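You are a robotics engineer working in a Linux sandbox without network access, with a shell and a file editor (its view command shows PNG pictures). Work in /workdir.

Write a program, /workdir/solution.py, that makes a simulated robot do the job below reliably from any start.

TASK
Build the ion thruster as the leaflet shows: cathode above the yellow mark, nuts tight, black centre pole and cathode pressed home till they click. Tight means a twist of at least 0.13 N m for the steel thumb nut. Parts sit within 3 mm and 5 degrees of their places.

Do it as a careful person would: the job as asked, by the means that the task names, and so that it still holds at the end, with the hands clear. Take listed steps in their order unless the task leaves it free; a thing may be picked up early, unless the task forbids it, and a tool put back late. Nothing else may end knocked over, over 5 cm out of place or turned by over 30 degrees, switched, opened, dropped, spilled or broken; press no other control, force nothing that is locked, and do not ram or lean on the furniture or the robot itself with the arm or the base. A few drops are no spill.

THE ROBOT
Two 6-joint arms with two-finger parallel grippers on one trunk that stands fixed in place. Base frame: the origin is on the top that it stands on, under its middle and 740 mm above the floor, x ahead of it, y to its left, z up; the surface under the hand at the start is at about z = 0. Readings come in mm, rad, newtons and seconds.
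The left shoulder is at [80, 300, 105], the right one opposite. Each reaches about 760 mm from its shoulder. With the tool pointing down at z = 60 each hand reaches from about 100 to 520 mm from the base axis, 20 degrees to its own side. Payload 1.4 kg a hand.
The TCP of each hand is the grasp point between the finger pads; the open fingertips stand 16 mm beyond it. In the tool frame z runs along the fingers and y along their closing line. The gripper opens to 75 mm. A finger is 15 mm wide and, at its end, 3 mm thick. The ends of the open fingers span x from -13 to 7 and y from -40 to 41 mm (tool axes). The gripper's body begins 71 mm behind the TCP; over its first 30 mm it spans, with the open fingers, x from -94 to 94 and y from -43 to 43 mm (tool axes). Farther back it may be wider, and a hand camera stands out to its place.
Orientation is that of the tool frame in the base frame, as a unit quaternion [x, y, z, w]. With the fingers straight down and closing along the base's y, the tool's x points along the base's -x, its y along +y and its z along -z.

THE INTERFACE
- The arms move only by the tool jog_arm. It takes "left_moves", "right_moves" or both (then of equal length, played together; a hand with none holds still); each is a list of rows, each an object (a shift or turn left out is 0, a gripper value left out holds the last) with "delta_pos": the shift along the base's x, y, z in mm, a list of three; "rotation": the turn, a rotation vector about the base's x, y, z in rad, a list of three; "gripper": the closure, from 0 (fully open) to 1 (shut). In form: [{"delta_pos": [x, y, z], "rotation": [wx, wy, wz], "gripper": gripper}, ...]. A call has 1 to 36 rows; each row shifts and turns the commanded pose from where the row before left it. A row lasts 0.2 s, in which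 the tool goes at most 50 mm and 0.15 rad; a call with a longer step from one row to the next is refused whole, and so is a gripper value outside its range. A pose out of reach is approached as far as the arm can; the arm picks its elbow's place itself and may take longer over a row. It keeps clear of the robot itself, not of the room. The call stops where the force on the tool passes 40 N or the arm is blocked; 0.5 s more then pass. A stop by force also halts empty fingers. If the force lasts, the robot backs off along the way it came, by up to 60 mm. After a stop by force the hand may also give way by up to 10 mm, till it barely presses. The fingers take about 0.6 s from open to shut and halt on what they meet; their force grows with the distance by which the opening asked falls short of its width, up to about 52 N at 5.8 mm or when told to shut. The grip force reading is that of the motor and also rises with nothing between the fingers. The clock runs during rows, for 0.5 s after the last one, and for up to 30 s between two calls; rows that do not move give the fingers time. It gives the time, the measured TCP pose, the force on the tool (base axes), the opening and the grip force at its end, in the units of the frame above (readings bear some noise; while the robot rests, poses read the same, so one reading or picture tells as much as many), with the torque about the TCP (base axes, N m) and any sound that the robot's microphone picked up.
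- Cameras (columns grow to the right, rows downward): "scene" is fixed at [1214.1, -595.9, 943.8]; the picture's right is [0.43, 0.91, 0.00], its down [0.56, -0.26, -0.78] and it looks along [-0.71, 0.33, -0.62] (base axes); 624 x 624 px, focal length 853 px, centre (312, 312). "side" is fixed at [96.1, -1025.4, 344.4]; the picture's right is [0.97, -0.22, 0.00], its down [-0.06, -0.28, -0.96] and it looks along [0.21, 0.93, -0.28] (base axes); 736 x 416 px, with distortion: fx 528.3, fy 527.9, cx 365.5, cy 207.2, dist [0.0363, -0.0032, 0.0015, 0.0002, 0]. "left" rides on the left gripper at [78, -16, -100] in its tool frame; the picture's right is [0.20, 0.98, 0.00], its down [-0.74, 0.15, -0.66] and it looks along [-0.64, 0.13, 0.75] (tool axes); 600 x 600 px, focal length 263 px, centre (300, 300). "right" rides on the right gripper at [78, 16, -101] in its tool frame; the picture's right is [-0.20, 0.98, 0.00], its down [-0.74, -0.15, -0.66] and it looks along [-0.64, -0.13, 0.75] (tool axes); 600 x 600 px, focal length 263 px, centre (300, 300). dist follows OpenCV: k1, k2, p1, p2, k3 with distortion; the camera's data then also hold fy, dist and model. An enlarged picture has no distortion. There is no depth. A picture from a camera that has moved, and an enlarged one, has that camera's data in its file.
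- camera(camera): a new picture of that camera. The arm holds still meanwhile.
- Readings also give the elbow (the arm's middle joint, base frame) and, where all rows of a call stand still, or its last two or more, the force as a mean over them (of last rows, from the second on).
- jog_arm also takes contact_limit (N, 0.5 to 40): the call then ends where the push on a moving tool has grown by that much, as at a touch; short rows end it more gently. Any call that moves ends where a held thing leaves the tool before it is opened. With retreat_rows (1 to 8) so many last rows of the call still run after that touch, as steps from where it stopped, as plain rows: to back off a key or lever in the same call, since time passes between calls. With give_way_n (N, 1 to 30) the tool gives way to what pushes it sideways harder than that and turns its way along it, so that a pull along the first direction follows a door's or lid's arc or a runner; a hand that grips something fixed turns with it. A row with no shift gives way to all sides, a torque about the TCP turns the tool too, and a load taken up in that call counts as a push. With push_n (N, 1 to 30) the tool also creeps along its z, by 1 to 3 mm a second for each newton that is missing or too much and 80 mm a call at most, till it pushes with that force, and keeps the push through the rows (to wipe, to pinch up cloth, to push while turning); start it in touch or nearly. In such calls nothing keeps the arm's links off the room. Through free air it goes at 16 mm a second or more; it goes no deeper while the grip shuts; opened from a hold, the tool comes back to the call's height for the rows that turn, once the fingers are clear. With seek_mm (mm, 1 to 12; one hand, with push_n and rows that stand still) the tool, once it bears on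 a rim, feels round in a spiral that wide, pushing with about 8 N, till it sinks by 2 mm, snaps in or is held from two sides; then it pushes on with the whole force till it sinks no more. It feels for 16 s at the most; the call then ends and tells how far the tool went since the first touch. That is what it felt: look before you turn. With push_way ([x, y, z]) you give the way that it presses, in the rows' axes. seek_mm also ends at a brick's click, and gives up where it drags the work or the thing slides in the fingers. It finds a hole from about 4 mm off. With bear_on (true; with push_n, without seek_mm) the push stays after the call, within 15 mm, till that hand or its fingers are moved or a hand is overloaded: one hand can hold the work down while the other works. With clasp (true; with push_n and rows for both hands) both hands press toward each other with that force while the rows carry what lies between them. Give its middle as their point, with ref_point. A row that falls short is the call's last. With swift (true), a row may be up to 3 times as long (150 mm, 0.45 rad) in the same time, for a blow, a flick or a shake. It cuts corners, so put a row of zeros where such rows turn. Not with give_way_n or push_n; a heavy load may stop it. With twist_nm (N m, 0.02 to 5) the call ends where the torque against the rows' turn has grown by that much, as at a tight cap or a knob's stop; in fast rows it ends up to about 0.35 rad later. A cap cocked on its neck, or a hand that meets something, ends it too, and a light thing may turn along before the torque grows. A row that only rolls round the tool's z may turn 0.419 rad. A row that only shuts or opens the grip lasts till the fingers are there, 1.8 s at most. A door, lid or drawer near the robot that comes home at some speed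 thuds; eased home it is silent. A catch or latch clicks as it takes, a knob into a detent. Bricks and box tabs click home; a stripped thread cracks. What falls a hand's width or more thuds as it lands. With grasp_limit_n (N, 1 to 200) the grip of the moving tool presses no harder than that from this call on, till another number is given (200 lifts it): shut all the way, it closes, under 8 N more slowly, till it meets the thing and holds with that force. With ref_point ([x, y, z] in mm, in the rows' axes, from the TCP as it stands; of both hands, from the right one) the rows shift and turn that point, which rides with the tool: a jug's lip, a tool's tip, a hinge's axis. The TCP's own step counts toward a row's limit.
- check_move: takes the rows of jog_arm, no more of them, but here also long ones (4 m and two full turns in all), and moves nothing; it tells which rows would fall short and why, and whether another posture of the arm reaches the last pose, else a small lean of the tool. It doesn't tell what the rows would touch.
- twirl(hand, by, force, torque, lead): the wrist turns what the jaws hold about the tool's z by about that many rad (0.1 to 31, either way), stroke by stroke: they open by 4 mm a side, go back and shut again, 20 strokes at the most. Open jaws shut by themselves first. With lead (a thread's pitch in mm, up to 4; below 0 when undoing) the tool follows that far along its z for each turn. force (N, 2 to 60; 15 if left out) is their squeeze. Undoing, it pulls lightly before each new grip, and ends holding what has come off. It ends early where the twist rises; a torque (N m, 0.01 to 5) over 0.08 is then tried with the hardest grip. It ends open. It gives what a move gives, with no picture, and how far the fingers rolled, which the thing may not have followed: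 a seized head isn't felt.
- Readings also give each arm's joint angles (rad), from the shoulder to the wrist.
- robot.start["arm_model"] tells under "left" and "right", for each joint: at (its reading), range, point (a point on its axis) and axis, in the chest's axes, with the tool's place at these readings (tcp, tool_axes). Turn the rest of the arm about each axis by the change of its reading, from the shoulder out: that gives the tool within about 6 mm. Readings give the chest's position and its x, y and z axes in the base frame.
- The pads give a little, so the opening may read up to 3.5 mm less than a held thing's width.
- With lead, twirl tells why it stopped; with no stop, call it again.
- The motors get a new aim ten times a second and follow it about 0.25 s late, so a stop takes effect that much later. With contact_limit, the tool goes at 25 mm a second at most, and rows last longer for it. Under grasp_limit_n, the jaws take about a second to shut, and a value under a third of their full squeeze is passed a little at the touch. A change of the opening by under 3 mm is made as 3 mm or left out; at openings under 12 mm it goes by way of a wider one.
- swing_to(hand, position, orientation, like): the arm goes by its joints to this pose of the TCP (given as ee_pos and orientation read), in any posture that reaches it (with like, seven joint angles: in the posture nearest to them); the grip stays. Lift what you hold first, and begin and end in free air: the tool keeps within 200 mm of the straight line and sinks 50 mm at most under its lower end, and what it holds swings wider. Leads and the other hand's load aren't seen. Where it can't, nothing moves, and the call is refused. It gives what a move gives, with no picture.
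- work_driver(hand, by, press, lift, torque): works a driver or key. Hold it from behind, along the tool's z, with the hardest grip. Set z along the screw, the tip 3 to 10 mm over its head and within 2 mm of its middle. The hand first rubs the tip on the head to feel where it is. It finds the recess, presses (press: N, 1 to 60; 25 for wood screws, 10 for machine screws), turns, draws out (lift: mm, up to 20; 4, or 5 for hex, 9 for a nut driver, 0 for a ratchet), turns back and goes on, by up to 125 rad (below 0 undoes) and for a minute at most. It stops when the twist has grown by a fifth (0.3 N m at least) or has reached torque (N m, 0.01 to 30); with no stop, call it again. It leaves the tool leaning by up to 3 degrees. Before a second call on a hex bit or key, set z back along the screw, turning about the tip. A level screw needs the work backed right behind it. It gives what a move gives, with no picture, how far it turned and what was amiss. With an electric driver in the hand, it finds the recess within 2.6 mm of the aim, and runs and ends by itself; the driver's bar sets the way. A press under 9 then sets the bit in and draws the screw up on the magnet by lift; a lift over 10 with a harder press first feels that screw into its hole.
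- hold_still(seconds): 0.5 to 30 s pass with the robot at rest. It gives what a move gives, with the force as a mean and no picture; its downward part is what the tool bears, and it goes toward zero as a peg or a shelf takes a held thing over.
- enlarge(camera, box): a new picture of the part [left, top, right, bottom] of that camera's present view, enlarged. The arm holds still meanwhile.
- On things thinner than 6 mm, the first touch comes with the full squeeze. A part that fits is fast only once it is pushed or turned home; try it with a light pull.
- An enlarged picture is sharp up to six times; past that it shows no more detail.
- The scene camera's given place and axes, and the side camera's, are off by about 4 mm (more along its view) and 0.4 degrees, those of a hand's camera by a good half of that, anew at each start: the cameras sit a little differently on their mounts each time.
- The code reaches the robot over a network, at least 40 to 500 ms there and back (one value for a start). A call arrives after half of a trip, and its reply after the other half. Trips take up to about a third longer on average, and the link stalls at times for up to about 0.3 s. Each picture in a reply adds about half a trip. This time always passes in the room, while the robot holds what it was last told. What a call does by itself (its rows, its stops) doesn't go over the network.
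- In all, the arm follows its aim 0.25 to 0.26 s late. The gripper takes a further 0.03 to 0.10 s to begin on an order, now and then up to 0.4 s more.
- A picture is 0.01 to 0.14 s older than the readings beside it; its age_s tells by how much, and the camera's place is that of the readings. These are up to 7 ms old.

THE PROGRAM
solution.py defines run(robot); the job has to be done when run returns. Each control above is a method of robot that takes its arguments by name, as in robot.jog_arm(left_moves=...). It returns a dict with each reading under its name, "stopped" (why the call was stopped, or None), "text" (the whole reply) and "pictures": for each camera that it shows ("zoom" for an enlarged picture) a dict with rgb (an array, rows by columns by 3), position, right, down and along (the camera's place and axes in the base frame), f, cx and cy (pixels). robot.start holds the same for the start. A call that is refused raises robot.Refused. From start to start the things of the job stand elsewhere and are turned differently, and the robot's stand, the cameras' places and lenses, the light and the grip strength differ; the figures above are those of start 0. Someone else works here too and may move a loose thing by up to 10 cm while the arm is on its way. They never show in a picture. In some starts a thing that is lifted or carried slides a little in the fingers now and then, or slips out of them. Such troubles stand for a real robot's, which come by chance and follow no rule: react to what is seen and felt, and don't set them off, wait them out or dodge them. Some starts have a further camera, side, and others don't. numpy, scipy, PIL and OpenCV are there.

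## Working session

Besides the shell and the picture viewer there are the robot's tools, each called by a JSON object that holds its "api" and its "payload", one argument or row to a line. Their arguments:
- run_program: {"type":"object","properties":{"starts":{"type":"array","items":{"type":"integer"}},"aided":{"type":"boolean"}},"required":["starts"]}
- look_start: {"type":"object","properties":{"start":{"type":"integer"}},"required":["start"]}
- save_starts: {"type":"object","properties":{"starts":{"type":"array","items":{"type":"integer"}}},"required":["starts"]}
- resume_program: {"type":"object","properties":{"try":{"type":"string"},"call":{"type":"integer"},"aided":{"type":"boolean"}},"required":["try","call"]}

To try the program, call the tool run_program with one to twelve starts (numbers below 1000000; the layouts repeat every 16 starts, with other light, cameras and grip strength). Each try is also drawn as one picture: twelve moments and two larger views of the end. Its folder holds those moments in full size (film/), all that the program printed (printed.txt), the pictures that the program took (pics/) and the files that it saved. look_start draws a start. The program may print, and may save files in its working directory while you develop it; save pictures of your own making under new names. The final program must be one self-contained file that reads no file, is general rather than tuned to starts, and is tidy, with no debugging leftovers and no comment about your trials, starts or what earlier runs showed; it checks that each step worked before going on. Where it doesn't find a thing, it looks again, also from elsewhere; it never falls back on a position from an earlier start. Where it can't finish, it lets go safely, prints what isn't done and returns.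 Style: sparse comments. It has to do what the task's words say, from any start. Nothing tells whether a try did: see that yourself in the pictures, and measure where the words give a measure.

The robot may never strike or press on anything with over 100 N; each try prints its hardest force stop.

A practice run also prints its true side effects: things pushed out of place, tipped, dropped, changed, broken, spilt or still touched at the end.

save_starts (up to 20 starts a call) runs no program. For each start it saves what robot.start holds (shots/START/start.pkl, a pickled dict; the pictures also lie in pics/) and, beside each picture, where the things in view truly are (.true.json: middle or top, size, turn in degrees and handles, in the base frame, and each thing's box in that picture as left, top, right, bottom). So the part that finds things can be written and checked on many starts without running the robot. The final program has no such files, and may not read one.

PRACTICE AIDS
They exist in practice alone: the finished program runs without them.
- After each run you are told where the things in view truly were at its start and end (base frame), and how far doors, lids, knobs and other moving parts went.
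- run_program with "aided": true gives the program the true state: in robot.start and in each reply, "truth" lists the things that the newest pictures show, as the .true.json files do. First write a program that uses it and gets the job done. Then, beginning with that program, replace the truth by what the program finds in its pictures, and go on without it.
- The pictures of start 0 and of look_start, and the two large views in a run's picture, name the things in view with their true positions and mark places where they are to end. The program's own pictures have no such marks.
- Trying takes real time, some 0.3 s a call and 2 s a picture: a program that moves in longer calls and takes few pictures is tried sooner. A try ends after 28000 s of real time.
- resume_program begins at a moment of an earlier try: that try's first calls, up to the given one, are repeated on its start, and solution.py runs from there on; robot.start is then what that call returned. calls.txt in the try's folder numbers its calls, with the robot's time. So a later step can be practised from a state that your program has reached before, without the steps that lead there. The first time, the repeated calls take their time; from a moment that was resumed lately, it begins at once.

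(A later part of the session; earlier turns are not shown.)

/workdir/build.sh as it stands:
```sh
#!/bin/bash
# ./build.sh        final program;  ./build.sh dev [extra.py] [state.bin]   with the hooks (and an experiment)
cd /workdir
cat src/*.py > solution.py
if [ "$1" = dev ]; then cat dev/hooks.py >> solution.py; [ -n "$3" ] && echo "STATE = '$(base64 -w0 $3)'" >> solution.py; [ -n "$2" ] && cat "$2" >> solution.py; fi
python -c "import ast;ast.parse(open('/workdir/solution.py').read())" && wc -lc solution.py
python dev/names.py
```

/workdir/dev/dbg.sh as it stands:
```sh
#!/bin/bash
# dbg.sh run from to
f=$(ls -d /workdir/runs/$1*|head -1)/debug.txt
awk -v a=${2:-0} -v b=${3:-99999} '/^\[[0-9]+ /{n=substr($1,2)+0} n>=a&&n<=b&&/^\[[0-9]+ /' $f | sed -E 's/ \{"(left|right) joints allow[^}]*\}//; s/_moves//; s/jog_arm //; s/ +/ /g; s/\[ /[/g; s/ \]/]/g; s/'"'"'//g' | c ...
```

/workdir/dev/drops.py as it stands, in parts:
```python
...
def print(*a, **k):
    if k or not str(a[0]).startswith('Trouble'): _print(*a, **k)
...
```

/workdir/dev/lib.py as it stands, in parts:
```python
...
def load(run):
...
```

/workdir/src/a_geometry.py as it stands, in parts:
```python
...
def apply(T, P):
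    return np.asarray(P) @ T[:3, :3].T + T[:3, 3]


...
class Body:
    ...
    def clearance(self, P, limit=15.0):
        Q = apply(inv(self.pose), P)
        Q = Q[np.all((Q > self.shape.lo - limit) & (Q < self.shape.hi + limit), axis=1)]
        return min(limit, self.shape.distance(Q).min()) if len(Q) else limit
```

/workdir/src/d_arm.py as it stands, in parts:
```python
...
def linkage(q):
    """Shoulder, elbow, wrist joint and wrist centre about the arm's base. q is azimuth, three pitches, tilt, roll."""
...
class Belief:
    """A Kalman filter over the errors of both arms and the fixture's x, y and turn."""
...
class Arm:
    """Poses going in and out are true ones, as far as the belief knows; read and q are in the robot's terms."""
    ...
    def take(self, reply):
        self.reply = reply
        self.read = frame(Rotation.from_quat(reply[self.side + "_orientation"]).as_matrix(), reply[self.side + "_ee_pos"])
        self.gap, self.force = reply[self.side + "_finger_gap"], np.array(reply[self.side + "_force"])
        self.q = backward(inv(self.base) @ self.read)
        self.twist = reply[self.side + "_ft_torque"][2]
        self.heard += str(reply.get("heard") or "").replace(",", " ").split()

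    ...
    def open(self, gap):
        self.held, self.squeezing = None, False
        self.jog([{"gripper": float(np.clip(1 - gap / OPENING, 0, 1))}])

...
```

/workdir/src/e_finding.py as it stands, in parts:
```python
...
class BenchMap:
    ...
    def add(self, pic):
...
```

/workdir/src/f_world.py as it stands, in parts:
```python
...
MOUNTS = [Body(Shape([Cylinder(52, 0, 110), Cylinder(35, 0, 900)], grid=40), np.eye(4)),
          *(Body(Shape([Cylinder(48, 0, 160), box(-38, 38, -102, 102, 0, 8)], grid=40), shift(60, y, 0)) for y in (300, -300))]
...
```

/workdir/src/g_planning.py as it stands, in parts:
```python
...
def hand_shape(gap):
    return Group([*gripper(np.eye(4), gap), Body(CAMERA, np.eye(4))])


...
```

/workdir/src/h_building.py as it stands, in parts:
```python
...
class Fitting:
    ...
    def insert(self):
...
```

```bash
cd /workdir && cat > dev/names.py <<'EOF'
import ast, builtins, glob
src = ''.join(open(f).read() for f in sorted(glob.glob('/workdir/src/*.py')))
tree = ast.parse(src)
def bound(node):
    out = set()
    for n in ast.walk(node):
        if isinstance(n, ast.Name) and not isinstance(n.ctx, ast.Load): out.add(n.id)
        elif isinstance(n, (ast.FunctionDef, ast.ClassDef)) and n is not node: out.add(n.name)
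        elif isinstance(n, ast.arg): out.add(n.arg)
        elif isinstance(n, ast.alias): out.add(n.asname or n.name)
        elif isinstance(n, ast.ExceptHandler) and n.name: out.add(n.name)
    return out
def loaded(node): return {n.id for n in ast.walk(node) if isinstance(n, ast.Name) and isinstance(n.ctx, ast.Load)}
top, funcs = set(), []
for n in tree.body:
    if isinstance(n, ast.FunctionDef): top.add(n.name); funcs.append(n)
    elif isinstance(n, ast.ClassDef): top.add(n.name); funcs += [f for f in n.body if isinstance(f, ast.FunctionDef)]
    else: top |= bound(n); funcs.append(n)
for f in funcs:
    u = loaded(f) - bound(f) - top - set(dir(builtins))
    if u: print('UNDEFINED', getattr(f, 'name', f.lineno), u)
    u = bound(f) - loaded(f) - {'_', 'self'}
    if u and isinstance(f, ast.FunctionDef): print('unused local', f.name, u)
if top - loaded(tree) - {'run'}: print('unused:', sorted(top - loaded(tree) - {'run'}))
attrs_load = {n.attr for n in ast.walk(tree) if isinstance(n, ast.Attribute) and isinstance(n.ctx, ast.Load)}
attrs_def = {n.attr for n in ast.walk(tree) if isinstance(n, ast.Attribute) and isinstance(n.ctx, ast.Store)} | {f.name for c in ast.walk(tree) if isinstance(c, ast.ClassDef) for f in c.body if isinstance(f, ast.FunctionDef)}
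u = sorted(a for a in attrs_def - attrs_load if not a.startswith('__'))
if u: print('unused attrs:', u)
EOF
./build.sh; cat src/d_arm.py
```

```text
 1961 92622 solution.py
unused local add {'votes'}
unused local __init__ {'limit'}
unused attrs: ['force']
# ---------------------------------------------------------------- arms

SHOULDER, UPPER_ARM, FOREARM, FOREARM_BEND, WRIST_LINK = (20.0, 105.0), 264.0, 252.2, 0.2403, 74.0
WRIST = np.array([-44.0, 0.0, -166.3])  # in the tool frame
LOWEST = np.array([-2.2, -1.5, 0.42, -1.536, -1.536, -2.059])
HIGHEST = np.array([2.2, 2.0, 3.0, 1.536, 1.536, 2.059])
SQUEEZE = 50
TYPICAL = np.array([0.0, 0.45, 1.45, 1.25, 0.0, 0.0])

# What the readings don't know of an arm: joint offsets, sag, the places of base and tool, and play.
OFFSETS, SAG, BASE, TOOL, PLAY, DRIFT = slice(0, 6), slice(6, 10), slice(10, 16), slice(16, 22), slice(22, 28), slice(28, 31)
DOUBT = np.r_[np.array([1, 1.5, 1.5, 4, 3, 3]) * DEG, np.full(4, 0.8 * DEG), 6, 6, 6, np.full(3, 0.4 * DEG),
              1.5, 1.5, 1.5, np.full(3, 0.6 * DEG), np.array([0.08, 0.04, 0.04, 0.08, 0.08, 0.1]) * DEG, 0.3, 0.3, 0.3]


def linkage(q):
    """Shoulder, elbow, wrist joint and wrist centre about the arm's base. q is azimuth, three pitches, tilt, roll."""
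    out = vector(np.cos(q[..., 0]), np.sin(q[..., 0]), 0)
    points = [SHOULDER[0] * out + SHOULDER[1] * UP]
    pitches = np.moveaxis(np.cumsum(q[..., 1:4], -1) - [0, FOREARM_BEND, 0], -1, 0)[..., None]
    for length, a in zip((UPPER_ARM, FOREARM, WRIST_LINK), pitches):
        points.append(points[-1] + length * (np.sin(a) * out + np.cos(a) * UP))
    return points


def forward(q):
    R = (yaw(q[..., 0]) @ pitch(q[..., 1:4].sum(-1) - np.pi) @ roll(-q[..., 4]) @ yaw(-q[..., 5]) @ DOWN)[..., :3, :3]
    return frame(R, linkage(q)[3] - R @ WRIST)


def backward(T):
    """The joints for tool poses about the arm's base; out of reach, the elbow is past its limit."""
    centre = T[..., :3, 3] + T[..., :3, :3] @ WRIST
    azimuth = heading(centre)
    M = yaw(-azimuth) @ T @ DOWN
    hand = np.pi + np.arctan2(M[..., 0, 2], M[..., 2, 2])
    r = norm(centre[..., :2], axis=-1) - SHOULDER[0] - WRIST_LINK * np.sin(hand)
    z = centre[..., 2] - SHOULDER[1] - WRIST_LINK * np.cos(hand)
    bend = np.arccos(np.clip((r * r + z * z - UPPER_ARM ** 2 - FOREARM ** 2) / (2 * UPPER_ARM * FOREARM), -1, 1))
    shoulder = np.arctan2(r, z) - np.arctan2(FOREARM * np.sin(bend), UPPER_ARM + FOREARM * np.cos(bend))
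    elbow = bend + FOREARM_BEND
    return vector(azimuth, shoulder, elbow, hand - shoulder - elbow, np.arcsin(M[..., 1, 2].clip(-1, 1)),
                  -np.arctan2(M[..., 1, 0], M[..., 1, 1]))


def margin(q):
    """How far the joints are from their limits; the last bend of the elbow adds little reach."""
    return np.minimum((q - LOWEST) * [1, 1, 0.3, 1, 1, 1], HIGHEST - q).min(-1)


def bending(q, errors):
    """True joint angles less read ones."""
    weight = (forward(q) @ [-35, 0, -120, 1])[..., :3]
    levers = [(yaw(-q[..., 0])[..., :3, :3] @ (weight - p)[..., None])[..., 0] / 300 for p in linkage(q)]
    sag = errors[..., SAG] * vector(levers[0][..., 0], levers[1][..., 0], levers[2][..., 0], levers[3][..., 1])
    return errors[..., OFFSETS] + errors[..., PLAY] + sag @ np.eye(4, 6, 1)


class Belief:
    """A Kalman filter over the errors of both arms and the fixture's x, y and turn."""

    def __init__(self):
        self.x = np.zeros(2 * len(DOUBT) + 3)
        self.P = np.diag(np.r_[DOUBT, DOUBT, 1, 1, 1] ** 2)

    def rates(self, pose_of, x):
        poses = pose_of(x + 1e-4 * np.eye(len(x) + 1, len(x), -1))
        return poses[0], offset(inv(poses[0]) @ poses[1:]).T / 1e-4

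    def doubt(self, pose_of):
        H = self.rates(pose_of, self.x)[1]
        return H @ self.P @ H.T

    def update(self, pose_of, measured, info, noise):
        x = self.x
        for _ in range(3):
            expected, H = self.rates(pose_of, x)
            gain = self.P @ H.T @ np.linalg.solve(np.eye(6) + info @ (H @ self.P @ H.T + noise), info)
            x = self.x + gain @ (offset(inv(expected) @ measured) + H @ (x - self.x))
        P = self.P - gain @ H @ self.P
        self.x, self.P = x, (P + P.T) / 2

    def fade(self, which, keep, sigma):
        self.x[which] *= keep
        self.P[which] *= keep
        self.P[:, which] *= keep
        self.P[which, which] += (1 - keep ** 2) * sigma ** 2


class Arm:
    """Poses going in and out are true ones, as far as the belief knows; read and q are in the robot's terms."""

    def __init__(self, robot, side, belief):
        self.robot, self.side, self.belief = robot, side, belief
        self.outward = 1 if side == "left" else -1
        self.errors = np.arange(len(DOUBT)) + len(DOUBT) * (side == "right")
        foot = np.add(robot.start["arm_model"][side]["point"][0], robot.start["chest position"])
        self.base = shift(foot[0], foot[1], 0)
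        self.held, self.hold, self.heard, self.squeezing = None, None, [], False
        self.take(robot.start)
        self.lens = Picture(robot.start["pictures"][side])
        self.given_mount = self.mount = inv(self.read) @ self.lens.pose

    def take(self, reply):
        self.reply = reply
        self.read = frame(Rotation.from_quat(reply[self.side + "_orientation"]).as_matrix(), reply[self.side + "_ee_pos"])
        self.gap, self.force = reply[self.side + "_finger_gap"], np.array(reply[self.side + "_force"])
        self.q = backward(inv(self.base) @ self.read)
        self.twist = reply[self.side + "_ft_torque"][2]
        self.heard += str(reply.get("heard") or "").replace(",", " ").split()

    def true_base(self, errors):
        moved = forward(TYPICAL + bending(TYPICAL, errors) - errors[..., PLAY]) - forward(TYPICAL)
        return self.base @ frame(p=errors[..., DRIFT] - moved[..., :3, 3]) @ nudge(errors[..., BASE])

    def tool_at(self, q, x=None):
        errors = (self.belief.x if x is None else x)[..., self.errors]
        return self.true_base(errors) @ forward(q + bending(q, errors)) @ nudge(errors[..., TOOL])

    @property
    def tool(self):
        return self.tool_at(self.q)

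    def joints(self, tool):
        errors = self.belief.x[self.errors]
        q = backward(inv(self.true_base(errors)) @ tool @ inv(nudge(errors[TOOL])))
        return q - bending(q - errors[OFFSETS], errors)

    def margin(self, q):
        return np.minimum(margin(q), margin(q + self.belief.x[self.errors][OFFSETS]) + 0.02)

    def picture(self, box=None):
        if box is None:
            data = self.robot.camera(camera=self.side)["pictures"][self.side]
        else:
            data = self.robot.enlarge(camera=self.side, box=[int(v) for v in box])["pictures"]["zoom"]
        pic = Picture(data)
        pic.arm, pic.gap, pic.q = self, self.gap, backward(inv(self.base) @ pic.pose @ inv(self.given_mount))
        return self.posed(pic)

    def posed(self, pic):
        pic.tool = self.tool_at(pic.q)
        pic.pose, pic.hand = pic.tool @ self.mount, gripper(pic.tool, pic.gap)
        return pic

    def view(self, P, q=None, blockers=()):
        """Which of the points the hand camera has in view, past the hand."""
        self.lens.q, self.lens.gap = (self.q, self.gap) if q is None else (q, OPENING)
        return self.posed(self.lens).sees(P, blockers)

    def zoom(self, points, rim=8.0):
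        """An enlarged picture that takes in the points, with rim mm to spare."""
        Q = apply(inv(self.tool @ self.mount), points)
        size, depth = len(self.lens.rgb), np.maximum(Q[:, 2:], 20)
        uv = np.vstack([(Q[:, :2] + d) / depth for d in (rim, -rim)]) * self.lens.f + self.lens.centre
        lo, hi = uv.min(0).clip(0, size), uv.max(0).clip(0, size)
        half = int(np.clip((hi - lo).max(), size / 6, size) / 2)
        middle = np.clip((lo + hi) // 2, half, size - half)
        return self.picture([*(middle - half), *(middle + half)])

    def jog(self, rows, **options):
        """Plays the rows; tells whether they ran to their end."""
        before = self.q
        for i in range(0, len(rows), 36):
            self.take(self.robot.jog_arm(**{self.side + "_moves": rows[i:i + 36]}, **options))
            if self.reply["stopped"]:
                break
        keep = 0.9 * np.exp(-np.abs(self.q - before).sum() / 0.6)
        self.belief.fade(self.errors[PLAY.start:], keep, DOUBT[PLAY.start:])
        if self.held and self.gap < self.held.kind.span(inv(self.hold)) - 6:
            self.held.pose, part, self.held = self.tool @ self.hold, self.held, None
            raise Lost(part, "slipped out of the fingers")
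        return not self.reply["stopped"]

    def rows(self, postures, step, swing):
        rows, last = [], self.read
        for T in self.base @ forward(np.array(postures)):
            move, spin = T[:3, 3] - last[:3, 3], offset(T @ inv(last))[3:]
            n = int(1 + max(norm(move) / step, norm(spin) / swing))
            rows += [{"delta_pos": (move / n).tolist(), "rotation": (spin / n).tolist()}] * n
            last = T
        return rows

    def follow(self, postures, step=35.0, within=4.0, **options):
        """Goes through the postures and makes up for what the soft joints lag at the end."""
        for _ in range(4):
            if not self.jog(self.rows(postures, step, 0.3 if options.get("swift") else 0.13), **options):
                return False
            postures = postures[-1:]
            lag = offset(inv(self.read) @ self.base @ forward(postures[0]))
            if max(norm(lag[:3]), 40 * norm(lag[3:])) < within:
                break
        return True

    def move(self, *tools, step=12.0, within=2.0, **options):
        """Goes straight through the poses."""
        postures = self.joints(np.array(tools))
        if self.margin(postures).min() < -0.01:
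            raise Trouble("a pose is out of reach")
        return self.follow(postures, step, within, **options)

    def rise(self, height):
        """Goes straight up, as far as it can, till the fingertips and their load are at that height."""
        low = (self.tool @ [0, 0, TIP, 1])[2]
        if self.held:
            low = min(low, apply(self.tool @ self.hold, self.held.shape.corners)[:, 2].min())
        way = self.joints(shift(0, 0, np.arange(5, max(6, height - low), 5)) @ self.tool)
        way = way[np.cumprod(self.margin(way) > 0.02) > 0]
        if len(way) > 1:
            self.follow(way)

    def open(self, gap):
        self.held, self.squeezing = None, False
        self.jog([{"gripper": float(np.clip(1 - gap / OPENING, 0, 1))}])

    def shut(self):
        self.squeezing = True
        self.jog([{"gripper": 1.0}], grasp_limit_n=SQUEEZE)
```

```bash
cd /workdir && dev/dbg.sh 025_start9 226 296 230 | grep -v "^\[[0-9]* [0-9]*s\] {" | cut -c1-200 | head -70; dev/dbg.sh 025_start9 262 293 200 | grep "{" | tail -22
```

```text
[226 464s] DROP large coil@[313. 52. 219.] tilt 69
[227 466s] fetch TROUBLE the large coil slipped out of the fingers
[227 466s] mount TROUBLE the large coil slipped out of the fingers
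[227 466s] install TROUBLE the large coil slipped out of the fingers
[227 466s] recover
[227 466s] install seat large coil[38. 38. 38.]
[227 466s] mount seat large coil[38. 38. 38.]
[227 466s] fetch seat large coil[38. 38. 38.]
[227 466s] locate large coil
[227 466s] search large coil 3
[231 481s] fit sight_thruster measure thruster 0.91/601 [0.45 0.04 0.01 -0.04 -0. 0.01] at [315.3 -54.2 0.] f=738
[232 483s] scan 1.0s + [] - []
[234 487s] fit inspect match large coil 0.84/283 [1.56 0.16 0.69 0.2 -0.24 -0.] at [389.7 64.7 12.7] f=1579
[234 487s] tile 233 large coil [large coil@[368. 62. 13.] 0.84 tilt 90]
[234 487s] locate -> [large coil@[368. 62. 13.], large coil@[392. 160. 28.], large coil@[389. 240. 26.], large coil@[315. 270. 26.]]
[234 487s] plan large coil@[368. 62. 13.] site[355. -90. 38.]
[234 488s] relays large coil@[368. 62. 13.] site[355. -90. 38.]
[234 488s] relays -> [[site[156. -4. 0.], site[156. -4. 0.], site[355. -90. 38.], 0.70], [site[172. -52. 0.], site[172. -52. 0.], site[355. -90. 38.], 0.70], [site[188. -100. 0.], site[188. -100. 0.],
[234 499s] plan -> opt(cost=2.85 arm=right above=[0.96 0.41 1.73 0.46 0.47 0.79] part=large coil@[368. 62. 13.] goal=site[156. -148. 0.])
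[237 516s] scan 0.5s + [] - []
[237 516s] grasp right large coil@[368. 62. 13.] [8.9 0. 39. -0. -132. -0.] opt(cost=1.18 above=[0.96 0.41 1.73 0.46 0.47 0.79] gap=35.00)
[240 521s] fit inspect match large coil 0.94/277 [1.06 0.46 -0.36 0.13 -0.95 0.] at [390. 65.1 14.8] f=1273
[242 523s] fit inspect match large coil 0.92/258 [-0.19 1.67 1.52 0.28 0.02 0.] at [387.8 66.3 14.3] f=1548
[249 544s] set_down right site[156. -148. 0.]
[249 544s] bring right .
[251 552s] fit sight_thruster measure thruster 0.83/723 [0.61 -0.96 0.36 -0.27 -0.03 -0.28] at [314.2 -54.5 0.4] f=840
[252 554s] fit bring check_hold large coil 0.89/214 [-1.77 -0.56 -1.79 -1.31 -0.67 -0.48] at [176.7 -145. 126.6] f=1316
[252 554s] bring -> opt(cost=0.83 above=[0.32 0.19 2.16 1.36 -0.46 0.77] gap=42.00)
[257 566s] locate large coil
[257 566s] search large coil 3
[257 566s] locate -> [large coil@[156. -148. 22.], large coil@[398. 163. 25.], large coil@[389. 240. 26.], large coil@[315. 270. 26.]]
[257 566s] plan large coil@[156. -148. 22.] site[355. -90. 38.]
[257 567s] plan -> opt(cost=0.46 arm=right above=[0.92 -0.33 2.3 1.07 0.14 0.62] part=large coil@[156. -148. 22.] goal=site[355. -90. 38.])
[259 575s] scan 1.5s + [] - []
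[259 575s] grasp right large coil@[159. -147. 21.] [-2.5 0. 42.7 0. 168. 0.] opt(cost=0.06 above=[0.95 -0.32 2.29 1.07 -0.1 -0.56] gap=42.00)
[263 585s] fit inspect match large coil 0.91/282 [-0.71 2.23 -1.07 -0.03 -0.62 0.01] at [157.2 -147.6 -1.1] f=1294
[265 588s] fit inspect match large coil 0.85/280 [0.76 0.45 -0.41 -0.06 -0.53 0.] at [156.9 -147.2 -1.1] f=1253
[268 593s] fetch -> right
[268 593s] bring right .
[269 596s] bring TROUBLE the large coil slipped out of the fingers
[269 596s] mount TROUBLE the large coil slipped out of the fingers
[269 596s] install TROUBLE the large coil slipped out of the fingers
[269 596s] recover
[271 598s] install seat large coil[38. 38. 38.]
[271 598s] mount seat large coil[38. 38. 38.]
[271 598s] fetch seat large coil[38. 38. 38.]
[271 598s] locate large coil
[271 598s] search large coil 3
[274 608s] fit sight_thruster measure thruster 0.84/738 [1.19 0.49 -0.36 0.03 -0.16 -0.14] at [315.6 -54.9 -0.4] f=963
[275 611s] scan 1.5s + [] - []
[277 615s] fit inspect match large coil 0.92/283 [1.04 -0.03 0.63 -0.02 -0.21 -0.] at [211.6 -109.2 13.] f=1579
[277 615s] tile 276 large coil [large coil@[193. -122. 13.] 0.92 tilt 90]
[277 615s] locate -> [large coil@[193. -122. 13.], large coil@[398. 163. 25.], large coil@[389. 240. 26.], large coil@[315. 270. 26.]]
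[277 615s] plan large coil@[193. -122. 13.] site[355. -90. 38.]
[277 616s] relays large coil@[193. -122. 13.] site[355. -90. 38.]
[277 616s] relays -> [[site[268. -516. 0.], site[268. -516. 0.], site[355. -90. 38.], 0.70], [site[204. -564. 0.], site[204. -564. 0.], site[355. -90. 38.], 0.70], [site[172. -20. 0.], site[172. -20. 
[277 619s] plan -> opt(cost=2.00 arm=right above=[1.19 -0.59 2.64 0.58 0.51 0.44] part=large coil@[193. -122. 13.] goal=site[268. -516. 0.])
[279 628s] scan 2.2s + [] - []
[279 628s] grasp right large coil@[195. -121. 11.] [8.9 0. 39. -0. -132. -0.] opt(cost=0.52 above=[1.19 -0.59 2.63 0.57 0.51 0.44] gap=42.00)
[283 642s] fit inspect match large coil 0.94/274 [0.09 -0.27 1.99 -0.48 -0.24 -0.] at [211.2 -109.6 13.8] f=1273
[288 647s] fit inspect match large coil 0.92/274 [0.15 -0.03 0.12 -0.01 -0.1 -0.] at [211.1 -109.7 13.9] f=1361
[293 652s] grasp TROUBLE the large coil was not gripped
[293 652s] fetch TROUBLE the large coil was not gripped
[293 652s] mount TROUBLE the large coil was not gripped
[293 652s] install TROUBLE the large coil was not gripped
[293 652s] recover
[295 658s] install seat large coil[38. 38. 38.]
[295 658s] mount seat large coil[38. 38. 38.]
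[295 658s] fetch seat large coil[38. 38. 38.]
[295 658s] locate large coil
[264 587s] {right: 3, contact_limit: 12} [164.4 -164.1 47.1] F [0.9 0.5 0.3] M [-0.04 0.01 0.] gap 41.8 0.1 
[266 589s] {right: 1, contact_limit: 12} [164.3 -163.4 40.4] F [0.4 0.4 -0.1] M [0.02 0.02 0.02] gap 41.8 0.1 
[267 591s] {right: 1, grasp_limit_n: 50} [164.3 -163.7 39.8] F [0.8 0.5 -0.2] M [0. -0.02 0.02] gap 27.0 44.1 
[268 593s] {right: 3} [165.2 -163.6 69.2] F [-0.4 -0.1 -2.3] M [-0.01 0. 0.03] gap 27.0 44.0 
[269 596s] {right: 24} [167.8 -159.1 109.3] F [-0.3 1.1 0.4] M [-0.01 0.01 -0.03] gap 0.0 34.0 {stopped: row 4 (right hand): the held thing left the tool, stopped in row 4 (right hand): the held thing
[270 597s] {right: 1} [167.8 -159.3 109.2] F [0.6 -0.4 0.7] M [0.02 0. -0.01] gap 8.1 0.0 
[271 598s] {right: 3} [168.3 -159. 124.3] F [-0.6 0.1 -1.2] M [-0.01 -0.01 0.] gap 8.1 0.1 
[272 605s] {right: 23} [179.3 -215.2 163.7] F [0.5 -0.6 0.6] M [0. 0. 0.04] gap 8.1 0.0 
[273 606s] {right: 1} [178.8 -215.2 163.5] F [-0.6 -0.5 -0.8] M [-0.01 -0.02 0.01] gap 75.1 0.1 
[278 624s] {right: 4} [173.4 -171.6 148.1] F [-0.8 -1. -0.4] M [0.02 0.03 0.02] gap 75.1 0.1 
[280 636s] {right: 30} [189.2 -153.2 194.5] F [0.2 0.8 0.4] M [-0.03 0.01 0.05] gap 75.1 0.0 
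[281 638s] {right: 1} [190.4 -153.6 195.4] F [0.1 0.5 -0.1] M [0. -0.01 0.01] gap 42.0 0.1 
[282 641s] {right: 11} [194.4 -141.1 46.9] F [0. -0.3 -0.8] M [-0.01 -0.03 -0.04] gap 42.0 0.0 
[284 643s] {right: 3, contact_limit: 12} [194.5 -140.9 46.8] F [0. 0.5 0.5] M [0. -0.02 -0.03] gap 42.0 0.1 {right hand out of reach, approached as far as the arm can: "row 1 (row 1: the arm would mee
[285 644s] {right: 2, contact_limit: 12} [194.5 -140.9 46.8] F [-0.8 -0.1 -0.7] M [-0.04 -0.05 0.02] gap 42.0 0.0 {right hand out of reach, approached as far as the arm can: "row 1 (row 1: the arm wou
[286 645s] {right: 2, contact_limit: 12} [194.5 -140.9 46.8] F [0.3 -1.1 -0.7] M [-0.03 -0.02 0.02] gap 42.0 0.0 {right hand out of reach, approached as far as the arm can: "row 1 (row 1: the arm woul
[287 646s] {right: 2, contact_limit: 12} [194.5 -140.9 46.8] F [-0.5 -0.4 0.2] M [0.03 -0.03 0.01] gap 42.0 0.0 {right hand out of reach, approached as far as the arm can: "row 1 (row 1: the arm would
[289 648s] {right: 3, contact_limit: 12} [194.5 -140.9 46.8] F [0. -0.8 0.4] M [-0.01 -0.04 -0.02] gap 42.0 0.0 {right hand out of reach, approached as far as the arm can: "row 1 (row 1: the arm would
[290 649s] {right: 3, contact_limit: 12} [194.5 -140.9 46.8] F [-0.1 0.5 0.1] M [0.01 0. -0.04] gap 42.0 0.1 {right hand out of reach, approached as far as the arm can: "row 1 (row 1: the arm would me
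[291 650s] {right: 3, contact_limit: 12} [194.5 -140.9 46.8] F [0. 0.2 -0.1] M [-0.01 -0.03 -0.02] gap 42.0 0.0 {right hand out of reach, approached as far as the arm can: "row 1 (row 1: the arm would
[292 650s] {right: 3, contact_limit: 12} [194.5 -140.9 46.8] F [-1.3 -1.3 0.5] M [-0.04 -0.03 0.01] gap 42.0 0.0 {right hand out of reach, approached as far as the arm can: "row 1 (row 1: the arm woul
[293 652s] {right: 1, grasp_limit_n: 50} [193.9 -140.6 46.4] F [0. 0.6 -0.4] M [-0.03 -0.01 0.07] gap 0.0 44.0 
```

```bash
cd /workdir && grep -h "out of reach" runs/025_start9/debug.txt | head -1 | cut -c1-700; grep -c "would meet" runs/0*/debug.txt | grep -v ":0"; grep -h "out of reach" runs/0*/debug.txt | sed -E 's/.*as far as the arm can//; s/[0-9.]+/N/g' | cut -c1-130 | sort | uniq -c | sort -rn | head; dev/dbg.sh 025_start3 232 340 200 | grep -v "^\[[0-9]* [0-9]*s\] {" | grep -vE "\] (mount|fetch|install|recover|search|relays|locate [a-z])" | cut -c1-170 | head -70
```

```text
[284 643s]     jog_arm {'right_moves': 3, 'contact_limit': 12} [ 194.5 -140.9   46.8] F [0.  0.5 0.5] M [ 0.   -0.02 -0.03] gap 42.0 0.1 {'right hand out of reach, approached as far as the arm can': "row 1 (row 1: the arm would meet the robot's body; short by 5.0 mm and 0.0 rad)"}
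runs/023_start6/debug.txt:42
runs/025_start11/debug.txt:12
runs/025_start3/debug.txt:4
runs/025_start6/debug.txt:14
runs/025_start9/debug.txt:40
    112 ': "row N (row N: the arm would meet the robot's body; short by N mm and N rad)"}
    110 ': 'row N (row N: joint N at its end (N is at the shoulder); short by N mm and N rad)'}
      1 ': 'row N (row N: joint N at its end (N is at the shoulder); short by N mm and N rad)', "left joints allow a turn about the tool's
      1 ': "row N (row N: the arm can't take that pose from this posture; short by N mm and N rad)", 'heard': 'thud'}
[232 556s] DROP ceramic channel@[243. -138. 254.] tilt 159
[236 566s] fit sight_thruster measure thruster 0.79/738 [-0.1 -1.22 0.02 -0.05 -0.1 0.22] at [355.2 -48.1 0.] f=887
[237 567s] fit recheck match cathode 0.26/230 [-4.46 -13.83 -0.85 -4.59 4.31 0.32] at [300.6 -142.8 -2.9] f=263
[238 568s] fit inspect match cathode 0.34/242 [11.77 -3.02 3.68 -0.69 -8.77 -0.07] at [295.2 -142.2 16.3] f=1579
[238 569s] fit inspect match cathode 0.36/207 [10.11 -2.39 1.91 4.22 -13.79 0.03] at [296.9 -140.7 15.3] f=1579
[238 570s] scan 2.7s + [] - [cathode@[273. -136. 7.]]
[240 574s] fit inspect match ceramic channel 0.43/109 [1.27 -0.94 -0.41 -0.41 -0.94 -0.] at [213.9 -170.8 30.9] f=887
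[240 574s] fit inspect match ceramic channel 0.44/110 [0.67 -0.84 -0.43 -0.43 -0.95 -0.] at [214. -170.8 30.3] f=887
[240 574s] fit inspect match ceramic channel 0.63/191 [1.69 0.14 2.42 -0.12 0.49 0.] at [208.6 -215.7 24.7] f=887
[240 574s] fit inspect match ceramic channel 0.63/191 [1.46 0.13 2.42 -0.11 0.49 0.] at [208.7 -215.7 24.5] f=887
[240 574s] tile 239 ceramic channel []
[241 576s] tile 241 ceramic channel []
[243 579s] fit inspect match ceramic channel 0.63/90 [-28.63 -6.45 1.93 -9.64 11.25 0.] at [364.4 -135.8 5.9] f=1579
[243 579s] fit inspect match ceramic channel 0.61/97 [-26.66 -6.63 1.62 -9.62 11.41 -0.01] at [362.9 -136.3 7.2] f=1579
[243 580s] fit inspect match ceramic channel 0.61/121 [-0.55 -2.28 -3.01 6.37 7.61 -0.] at [370.1 -91.9 31.4] f=1579
[243 580s] fit inspect match ceramic channel 0.62/74 [-5.1 -2.83 0.2 -0.06 -0.17 -0.01] at [373.3 -93.4 27.1] f=1579
[244 582s] fit inspect match ceramic channel 0.39/112 [-9.45 0.58 -2.42 -1.94 -3.53 0.] at [255.5 -174.4 16.7] f=1161
[244 582s] fit inspect match ceramic channel 0.39/111 [-8.39 -0.07 -2.31 -1.91 -3.41 0.] at [254.5 -174.4 17.4] f=1161
[244 582s] fit inspect match ceramic channel 0.61/192 [-1.69 -0.04 0.29 0.04 -0.06 -0.] at [261.7 -127.4 22.7] f=1161
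[244 582s] fit inspect match ceramic channel 0.60/191 [-0.75 11.25 -2.04 -0.14 -0.57 0.03] at [251.3 -123.4 19.7] f=1161
[244 582s] tile 242 ceramic channel []
[246 586s] fit inspect match ceramic channel 0.67/101 [-7.25 0.11 6.16 0.94 -0.04 -0.] at [530.1 -0.4 42.1] f=1579
[246 587s] fit inspect match ceramic channel 0.58/113 [-5.27 -0.44 0.15 -0.22 0.23 -0.] at [525.1 -0.2 38.2] f=1579
[246 587s] fit inspect match ceramic channel 0.80/175 [-0.54 0.11 -0. 0.21 -0.69 0.01] at [556.1 -4.1 82.3] f=1579
[247 589s] fit inspect match ceramic channel 0.79/71 [-4.93 -2.29 3.66 -3.35 10.6 0.03] at [514.2 -65.4 43.7] f=1579
[247 589s] fit inspect match ceramic channel 0.87/151 [0.49 -0.31 5.82 -0.44 -1.2 0.] at [537.1 -69.6 78.9] f=1579
[247 589s] tile 245 ceramic channel []
[248 591s] tile 248 ceramic channel []
[250 594s] fit inspect match ceramic channel 0.63/60 [-0.09 0.03 1.27 0.08 0.22 0.] at [278.6 147.9 13.1] f=1579
[250 595s] fit inspect match ceramic channel 0.63/60 [-0.09 0.02 1.27 0.09 0.21 -0.] at [278.6 147.9 13.1] f=1579
[250 595s] fit inspect match ceramic channel 0.83/132 [-0.01 0.01 0.3 0.01 0.01 -0.] at [321.9 146.2 33.] f=1579
[251 596s] fit inspect match ceramic channel 0.65/60 [0.01 -6.28 1.25 0.17 0.18 -0.] at [275.1 125.6 18.7] f=1579
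[251 596s] fit inspect match ceramic channel 0.63/60 [-0.08 0.04 1.27 0.14 0.2 -0.] at [277. 121.6 14.2] f=1579
[251 597s] fit inspect match ceramic channel 0.84/131 [-0. 0. 0.3 -0.02 0. 0.] at [318.4 123.9 38.6] f=1579
[251 597s] tile 249 ceramic channel []
[253 600s] fit inspect match ceramic channel 0.67/61 [0.22 -3.51 1.16 0.17 0.16 -0.] at [278.6 197.5 17.4] f=1579
[253 600s] fit inspect match ceramic channel 0.67/61 [0.23 -3.56 1.17 0.17 0.17 -0.01] at [278.6 197.5 17.5] f=1579
[253 600s] fit inspect match ceramic channel 0.84/134 [0.56 5.95 0.3 0. 0.01 0.] at [319.8 198.6 42.1] f=1579
[253 600s] tile 252 ceramic channel [ceramic channel@[299. 200. 32.] 0.84 tilt 115]
[253 600s] locate -> [ceramic channel@[299. 200. 32.]]
[253 600s] plan ceramic channel@[299. 200. 32.] site[356. -48. 38.]
[253 604s] plan -> opt(cost=2.22 arm=left above=[-0.38 -0.73 2.67 0.39 -0.01 -0.29] part=ceramic channel@[299. 200. 32.] goal=site[156. -4. 0.])
[256 617s] fit recheck match thumb nut 0.70/204 [-3. -1.84 2.5 -0.13 0.18 -0.01] at [323.7 113.3 3.6] f=263
[257 618s] fit inspect match thumb nut 0.85/205 [-3.84 -1.07 4.23 -0.49 0.1 -0.] at [322.7 114.1 5.4] f=1579
[257 618s] fit recheck match ceramic channel 0.38/107 [7.79 -7.17 0.68 -3.54 -0.81 0.] at [319.5 188.2 40.4] f=263
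[258 620s] fit inspect match ceramic channel 0.63/183 [0.99 -15.55 1.27 -5.05 3.24 0.] at [323.5 189. 30.3] f=1435
[258 620s] fit inspect match ceramic channel 0.44/187 [1.16 -1.75 -1.47 -4.96 4.85 -0.01] at [321.4 196.6 42.] f=1435
[259 624s] fit inspect match thumb nut 0.61/192 [0.85 0.09 -1.77 -0.29 0.19 0.] at [306. 267.8 -0.5] f=1579
[259 624s] fit inspect match thumb nut 0.49/160 [11.82 4.72 -10.36 10.04 -25.39 -0.07] at [317. 272.5 -9.] f=1579
[259 625s] fit inspect match thumb nut 0.75/265 [0.36 -0.17 -4.93 -0.55 -0.38 -0.01] at [306.4 268.1 20.4] f=1579
[259 625s] scan 8.2s + [thumb nut@[306. 268. 12.] 0.75] - []
[259 625s] grasp left ceramic channel@[301. 190. 23.] [10.4 0. 46. -0. -120. -0.] opt(cost=0.20 above=[-0.68 -0.69 2.68 0.36 -0.41 -0.44] gap=70.00)
[263 636s] fit inspect match ceramic channel 0.15/310 [-1.98 -5.07 -3.03 -5.51 12.12 -0.04] at [326.6 183.7 40.9] f=918
[263 636s] fit inspect match ceramic channel 0.13/301 [-0.52 -5.31 -4.99 -6.76 6.41 -0.03] at [328. 183.5 43.] f=918
[264 638s] fit inspect match ceramic channel 0.18/284 [1.82 -5.38 -4.4 -7.14 -0.06 -0.04] at [326.7 183.6 45.] f=686
[264 638s] fit inspect match ceramic channel 0.17/276 [11.28 -4.84 1.56 -6.24 -4.73 0.04] at [318.1 185.1 52.] f=686
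[264 638s] grasp TROUBLE the ceramic channel is not where it was
[268 649s] fit sight_thruster measure thruster 0.78/547 [-1.07 0.34 -0.69 -0.09 -0.22 0.08] at [356.8 -47.2 -0.7] f=858
[269 652s] scan 1.2s + [] - []
[271 657s] fit inspect match ceramic channel 0.49/93 [7.25 -5.41 -0.28 0.62 -1.14 -0.] at [356.2 1. 37.4] f=1579
[271 657s] fit inspect match ceramic channel 0.54/117 [-2.98 2.87 4.08 -4.29 6.89 0.01] at [368.7 0.3 31.3] f=1579
[271 657s] fit inspect match ceramic channel 0.74/94 [-2.61 2.75 4.66 4.82 7.77 0.01] at [370.2 33.6 3.4] f=1579
[271 657s] fit inspect match ceramic channel 0.38/65 [-23.14 -14.44 0.82 4.98 -11.74 -0.26] at [395.5 30.2 -5.5] f=1579
[272 659s] fit inspect match ceramic channel 0.42/99 [-13.18 1.02 -3.21 5.74 -10.71 -0.04] at [288.1 288.9 1.2] f=1462
[272 660s] fit inspect match ceramic channel 0.44/106 [-12.22 1.59 -2.84 7.13 -6.3 -0.] at [287.9 288.1 2.] f=1462
[272 660s] fit inspect match ceramic channel 0.66/181 [-2.4 0.13 0.44 0.08 0.3 -0.] at [333.3 286.6 16.4] f=1462
[272 660s] fit inspect match ceramic channel 0.64/183 [-0.4 -0.11 0.43 0.09 0.3 -0.] at [332.6 286. 18.2] f=1462
[272 660s] tile 270 ceramic channel []
[274 664s] fit inspect match ceramic channel 0.47/112 [-3.77 0.49 0.05 -0.01 0.16 -0.] at [310.7 310.9 29.7] f=1518
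[274 664s] fit inspect match ceramic channel 0.45/113 [-3.71 0.49 0.05 -0.01 0.16 0.] at [310.7 310.8 29.8] f=1518
```

```bash
cd /workdir && cat dev/off.py dev/pl.py | head -70; cat > dev/self.py <<'EOF'
import sys, pickle, glob; sys.path.insert(0,'dev')
exec(''.join(open(f).read() for f in sorted(glob.glob('src/*.py'))))
np.set_printoptions(precision=2, suppress=True, linewidth=200)
for d in ['023_start6','025_start11','025_start3','025_start6','025_start9']:
    f=open(f'runs/{d}/log.pkl','rb'); last=None
    while True:
        try: n,name,args,r=pickle.load(f)
        except EOFError: break
        if name=='start': start=r
        for k,v in r.items():
            if 'out of reach' in k:
                side=k.split()[0]
                class R: pass
                R.start=dict(start); R.start['pictures']={side:dict(start['pictures'][side],rgb=np.zeros((600,600,3),np.uint8))}
                a=Arm(R,side,Belief()); a.take(r)
                if last is None or np.abs(a.q-last).max()>0.03:
                    P=apply(a.tool,hand_shape(a.gap).points); L=apply(a.base,np.array(linkage(a.q)))
                    print(d,n,side,a.q,np.array(r[side+'_joint angles']),a.read[:3,3],[round(b.clearance(P,100),1) for b in MOUNTS],[round(b.clearance(L[2:],200),1) for b in MOUNTS],v[13:50])
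                last=a.q
EOF
python dev/self.py
```

```text
# offline tools: restore a saved state
from lib import *
import os
_c=os.getcwd();os.makedirs('/tmp/off',exist_ok=True);os.chdir('/tmp/off')
exec(open('/workdir/dev/hooks.py').read())
os.chdir(_c)
def note(*a):
    if VERB: print(*a)
VERB=False
class Dummy:
    start={'pictures':{}};Refused=Exception
def state(path):
    c=os.getcwd();p=sorted(glob.glob('/workdir/runs/'+path),key=lambda p:int(p.split('/')[-1].split('_')[1]))[-1];os.chdir('/tmp/off');b=restore(Dummy(),_b64.b64encode(open(p,'rb').read()));os.chdir(c);return b
NAME={'small coil':SMALL_COIL,'large coil':LARGE_COIL,'ceramic channel':CHANNEL,'anode ring':RING,'centre pole':POLE,'pole plate':PLATE,'steel thumb nut':NUT,'hollow cathode':CATHODE,'cathode holder':HOLDER}
def flat(t): return [t] if isinstance(t, dict) and 'centre' in t else [x for v in (t.values() if isinstance(t, dict) else t) for x in flat(v)] if isinstance(t, (dict, list)) else []
def shot(b,e):
    arm=next(a for a in b.arms if a.side==e[2]['camera']);pic=Picture(list(with_rgb(e)['pictures'].values())[0]);pic.n=e[0]
    pic.arm,pic.gap,pic.q=arm,OPENING,backward(inv(arm.base)@pic.pose@inv(arm.given_mount));return arm.posed(pic)
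def zooms(run):
    return [(int(n),eval(t)) for n,t in re.findall(r'\[(\d+) \d+s\] ZOOM (.*)',open(f'/workdir/runs/{run}/debug.txt').read())]
fit=_fit0
from off import *
import lay
RUNS={int(p.split('start')[1]):p[14:] for p in sorted(glob.glob('/workdir/runs/02[0123]*')+glob.glob('/workdir/runs/01[0-9]_start0')) if glob.glob(p+'/state*survey*')}
def upto(s,kind):
    b=state(RUNS[s]+'/state*survey*');w=b.world;w.clues={k:[] for k in KINDS}
    for seat in SEATS:
        if seat.kind is kind: return b,seat
        for p in w.spare(seat.kind)[:1]: w.loose.remove(p)
        w.built.append(Part(seat.kind,inv(w.origin())@seat.pose(w)))
def say(b,part,goal):
    t=time.time();o=b.plan(part,goal)
    if not o: return f'NONE take={bool(serve(b.arms,grips_of(part.kind),[b.site(part)]))} {time.time()-t:.0f}s'
    way=serve([o.arm],grips_of(part.kind),[b.site(part),o.goal])
    return f"{o.cost:.1f} {o.arm.side} {'direct' if o.goal is goal else 'rest%d'%round(angle(o.goal.poses[0,:3,2],UP)/DEG)} span {part.kind.span(way.grip)} lean {angle(way.grip[:3,2],-UP)/DEG:.0f} slant {angle(way.stance.tool[:3,2],-UP)/DEG:.0f} {time.time()-t:.0f}s"
if __name__=='__main__':
    for s in sorted(RUNS):
        try: b,seat=upto(s,CATHODE)
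        except Exception as e: print(s,e);continue
        for p in b.world.spare(CATHODE): print(s,p.middle,say(b,p,seat.site(b.world)))
023_start6 722 right [-0.79 -1.17  2.37  1.3   0.02  0.92] [-0.79 -1.17  0.    2.37  1.3   1.59  0.92] [ 157.6 -354.2  142.7] [100, 100, np.float64(-12.1)] [200, 200, np.float64(132.8)] 3: the arm would meet the robot's bod
023_start6 742 right [-0.85 -1.16  2.37  1.3  -0.01  0.88] [-0.84 -1.16  0.    2.38  1.29  1.56  0.89] [ 157.1 -355.3  142.4] [100, 100, np.float64(-12.4)] [200, 200, np.float64(132.4)] 3: the arm would meet the robot's bod
023_start6 780 right [-0.89 -1.17  2.38  1.29 -0.05  0.86] [-0.89 -1.17  0.    2.38  1.29  1.52  0.87] [ 158.5 -354.9  143.2] [100, 100, np.float64(-13.0)] [200, 200, np.float64(131.8)] 2: the arm would meet the robot's bod
023_start6 799 right [-0.76 -1.18  2.38  1.3   0.05  0.98] [-0.75 -1.18  0.    2.38  1.29  1.62  0.99] [ 158.7 -354.2  144.1] [100, 100, np.float64(-12.5)] [200, 200, np.float64(132.3)] 3: the arm would meet the robot's bod
023_start6 818 right [-0.78 -1.16  2.37  1.3   0.03  0.94] [-0.79 -1.16  0.    2.37  1.3   1.6   0.94] [ 156.8 -354.5  142.3] [100, 100, np.float64(-12.4)] [200, 200, np.float64(133.0)] 4: the arm would meet the robot's bod
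023_start6 825 right [-0.83 -1.18  2.37  1.3   0.    0.91] [-0.83 -1.18  0.    2.37  1.3   1.57  0.91] [ 155.7 -354.3  144.5] [100, 100, np.float64(-12.6)] [200, 200, np.float64(133.3)]  the arm would meet the robot's body;
025_start11 156 right [ 1.01 -0.68  2.7   0.4   0.08  0.1 ] [ 1.01 -0.68  0.    2.7   0.4   1.65  0.1 ] [ 187.4 -112.9   48.6] [100, 100, np.float64(20.8)] [np.float64(187.1), 200, np.float64(109.3)]  the arm would meet the robot's body;
025_start11 231 right [-0.15 -1.05  2.45  0.83  0.54  0.23] [-0.15 -1.05  0.    2.45  0.83  2.11  0.23] [ 217.4 -401.6  166.8] [100, 100, np.float64(-13.3)] [200, 200, np.float64(135.4)] 5: the arm would meet the robot's bod
025_start11 371 right [-0.72 -1.02  2.48  0.72 -0.14 -0.09] [-0.72 -1.02  0.    2.48  0.72  1.43 -0.09] [ 224.9 -419.6  158. ] [100, 100, np.float64(-1.6)] [200, 200, np.float64(136.0)] 7: the arm would meet the robot's bod
025_start3 209 right [-0.33 -1.46  2.67  0.57 -0.98 -0.43] [-0.33 -1.46  0.    2.67  0.57  0.59 -0.43] [ 229.3 -222.7  201.3] [100, 100, np.float64(9.5)] [200, 200, np.float64(102.3)] 0: the arm would meet the robot's bod
025_start6 365 right [-1.25  0.28  2.13  1.45 -0.14  0.16] [-1.25  0.28  0.    2.13  1.45  1.43  0.16] [ 123.9 -396.1   65.5] [100, 100, np.float64(42.3)] [200, 200, np.float64(151.6)]  the arm would meet the robot's body;
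025_start6 387 right [-1.27  0.34  2.16  1.39 -0.16  0.14] [-1.27  0.34  0.    2.16  1.39  1.41  0.14] [ 124.1 -395.8   50.1] [100, 100, np.float64(26.6)] [200, 200, np.float64(139.5)]  the arm would meet the robot's body;
025_start9 284 right [ 1.18 -0.59  2.64  0.57  0.51  0.44] [ 1.19 -0.58  0.    2.64  0.57  2.08  0.44] [ 194.5 -140.9   46.8] [100, 100, np.float64(5.1)] [np.float64(160.6), 200, np.float64(115.2)]  the arm would meet the robot's body;
```

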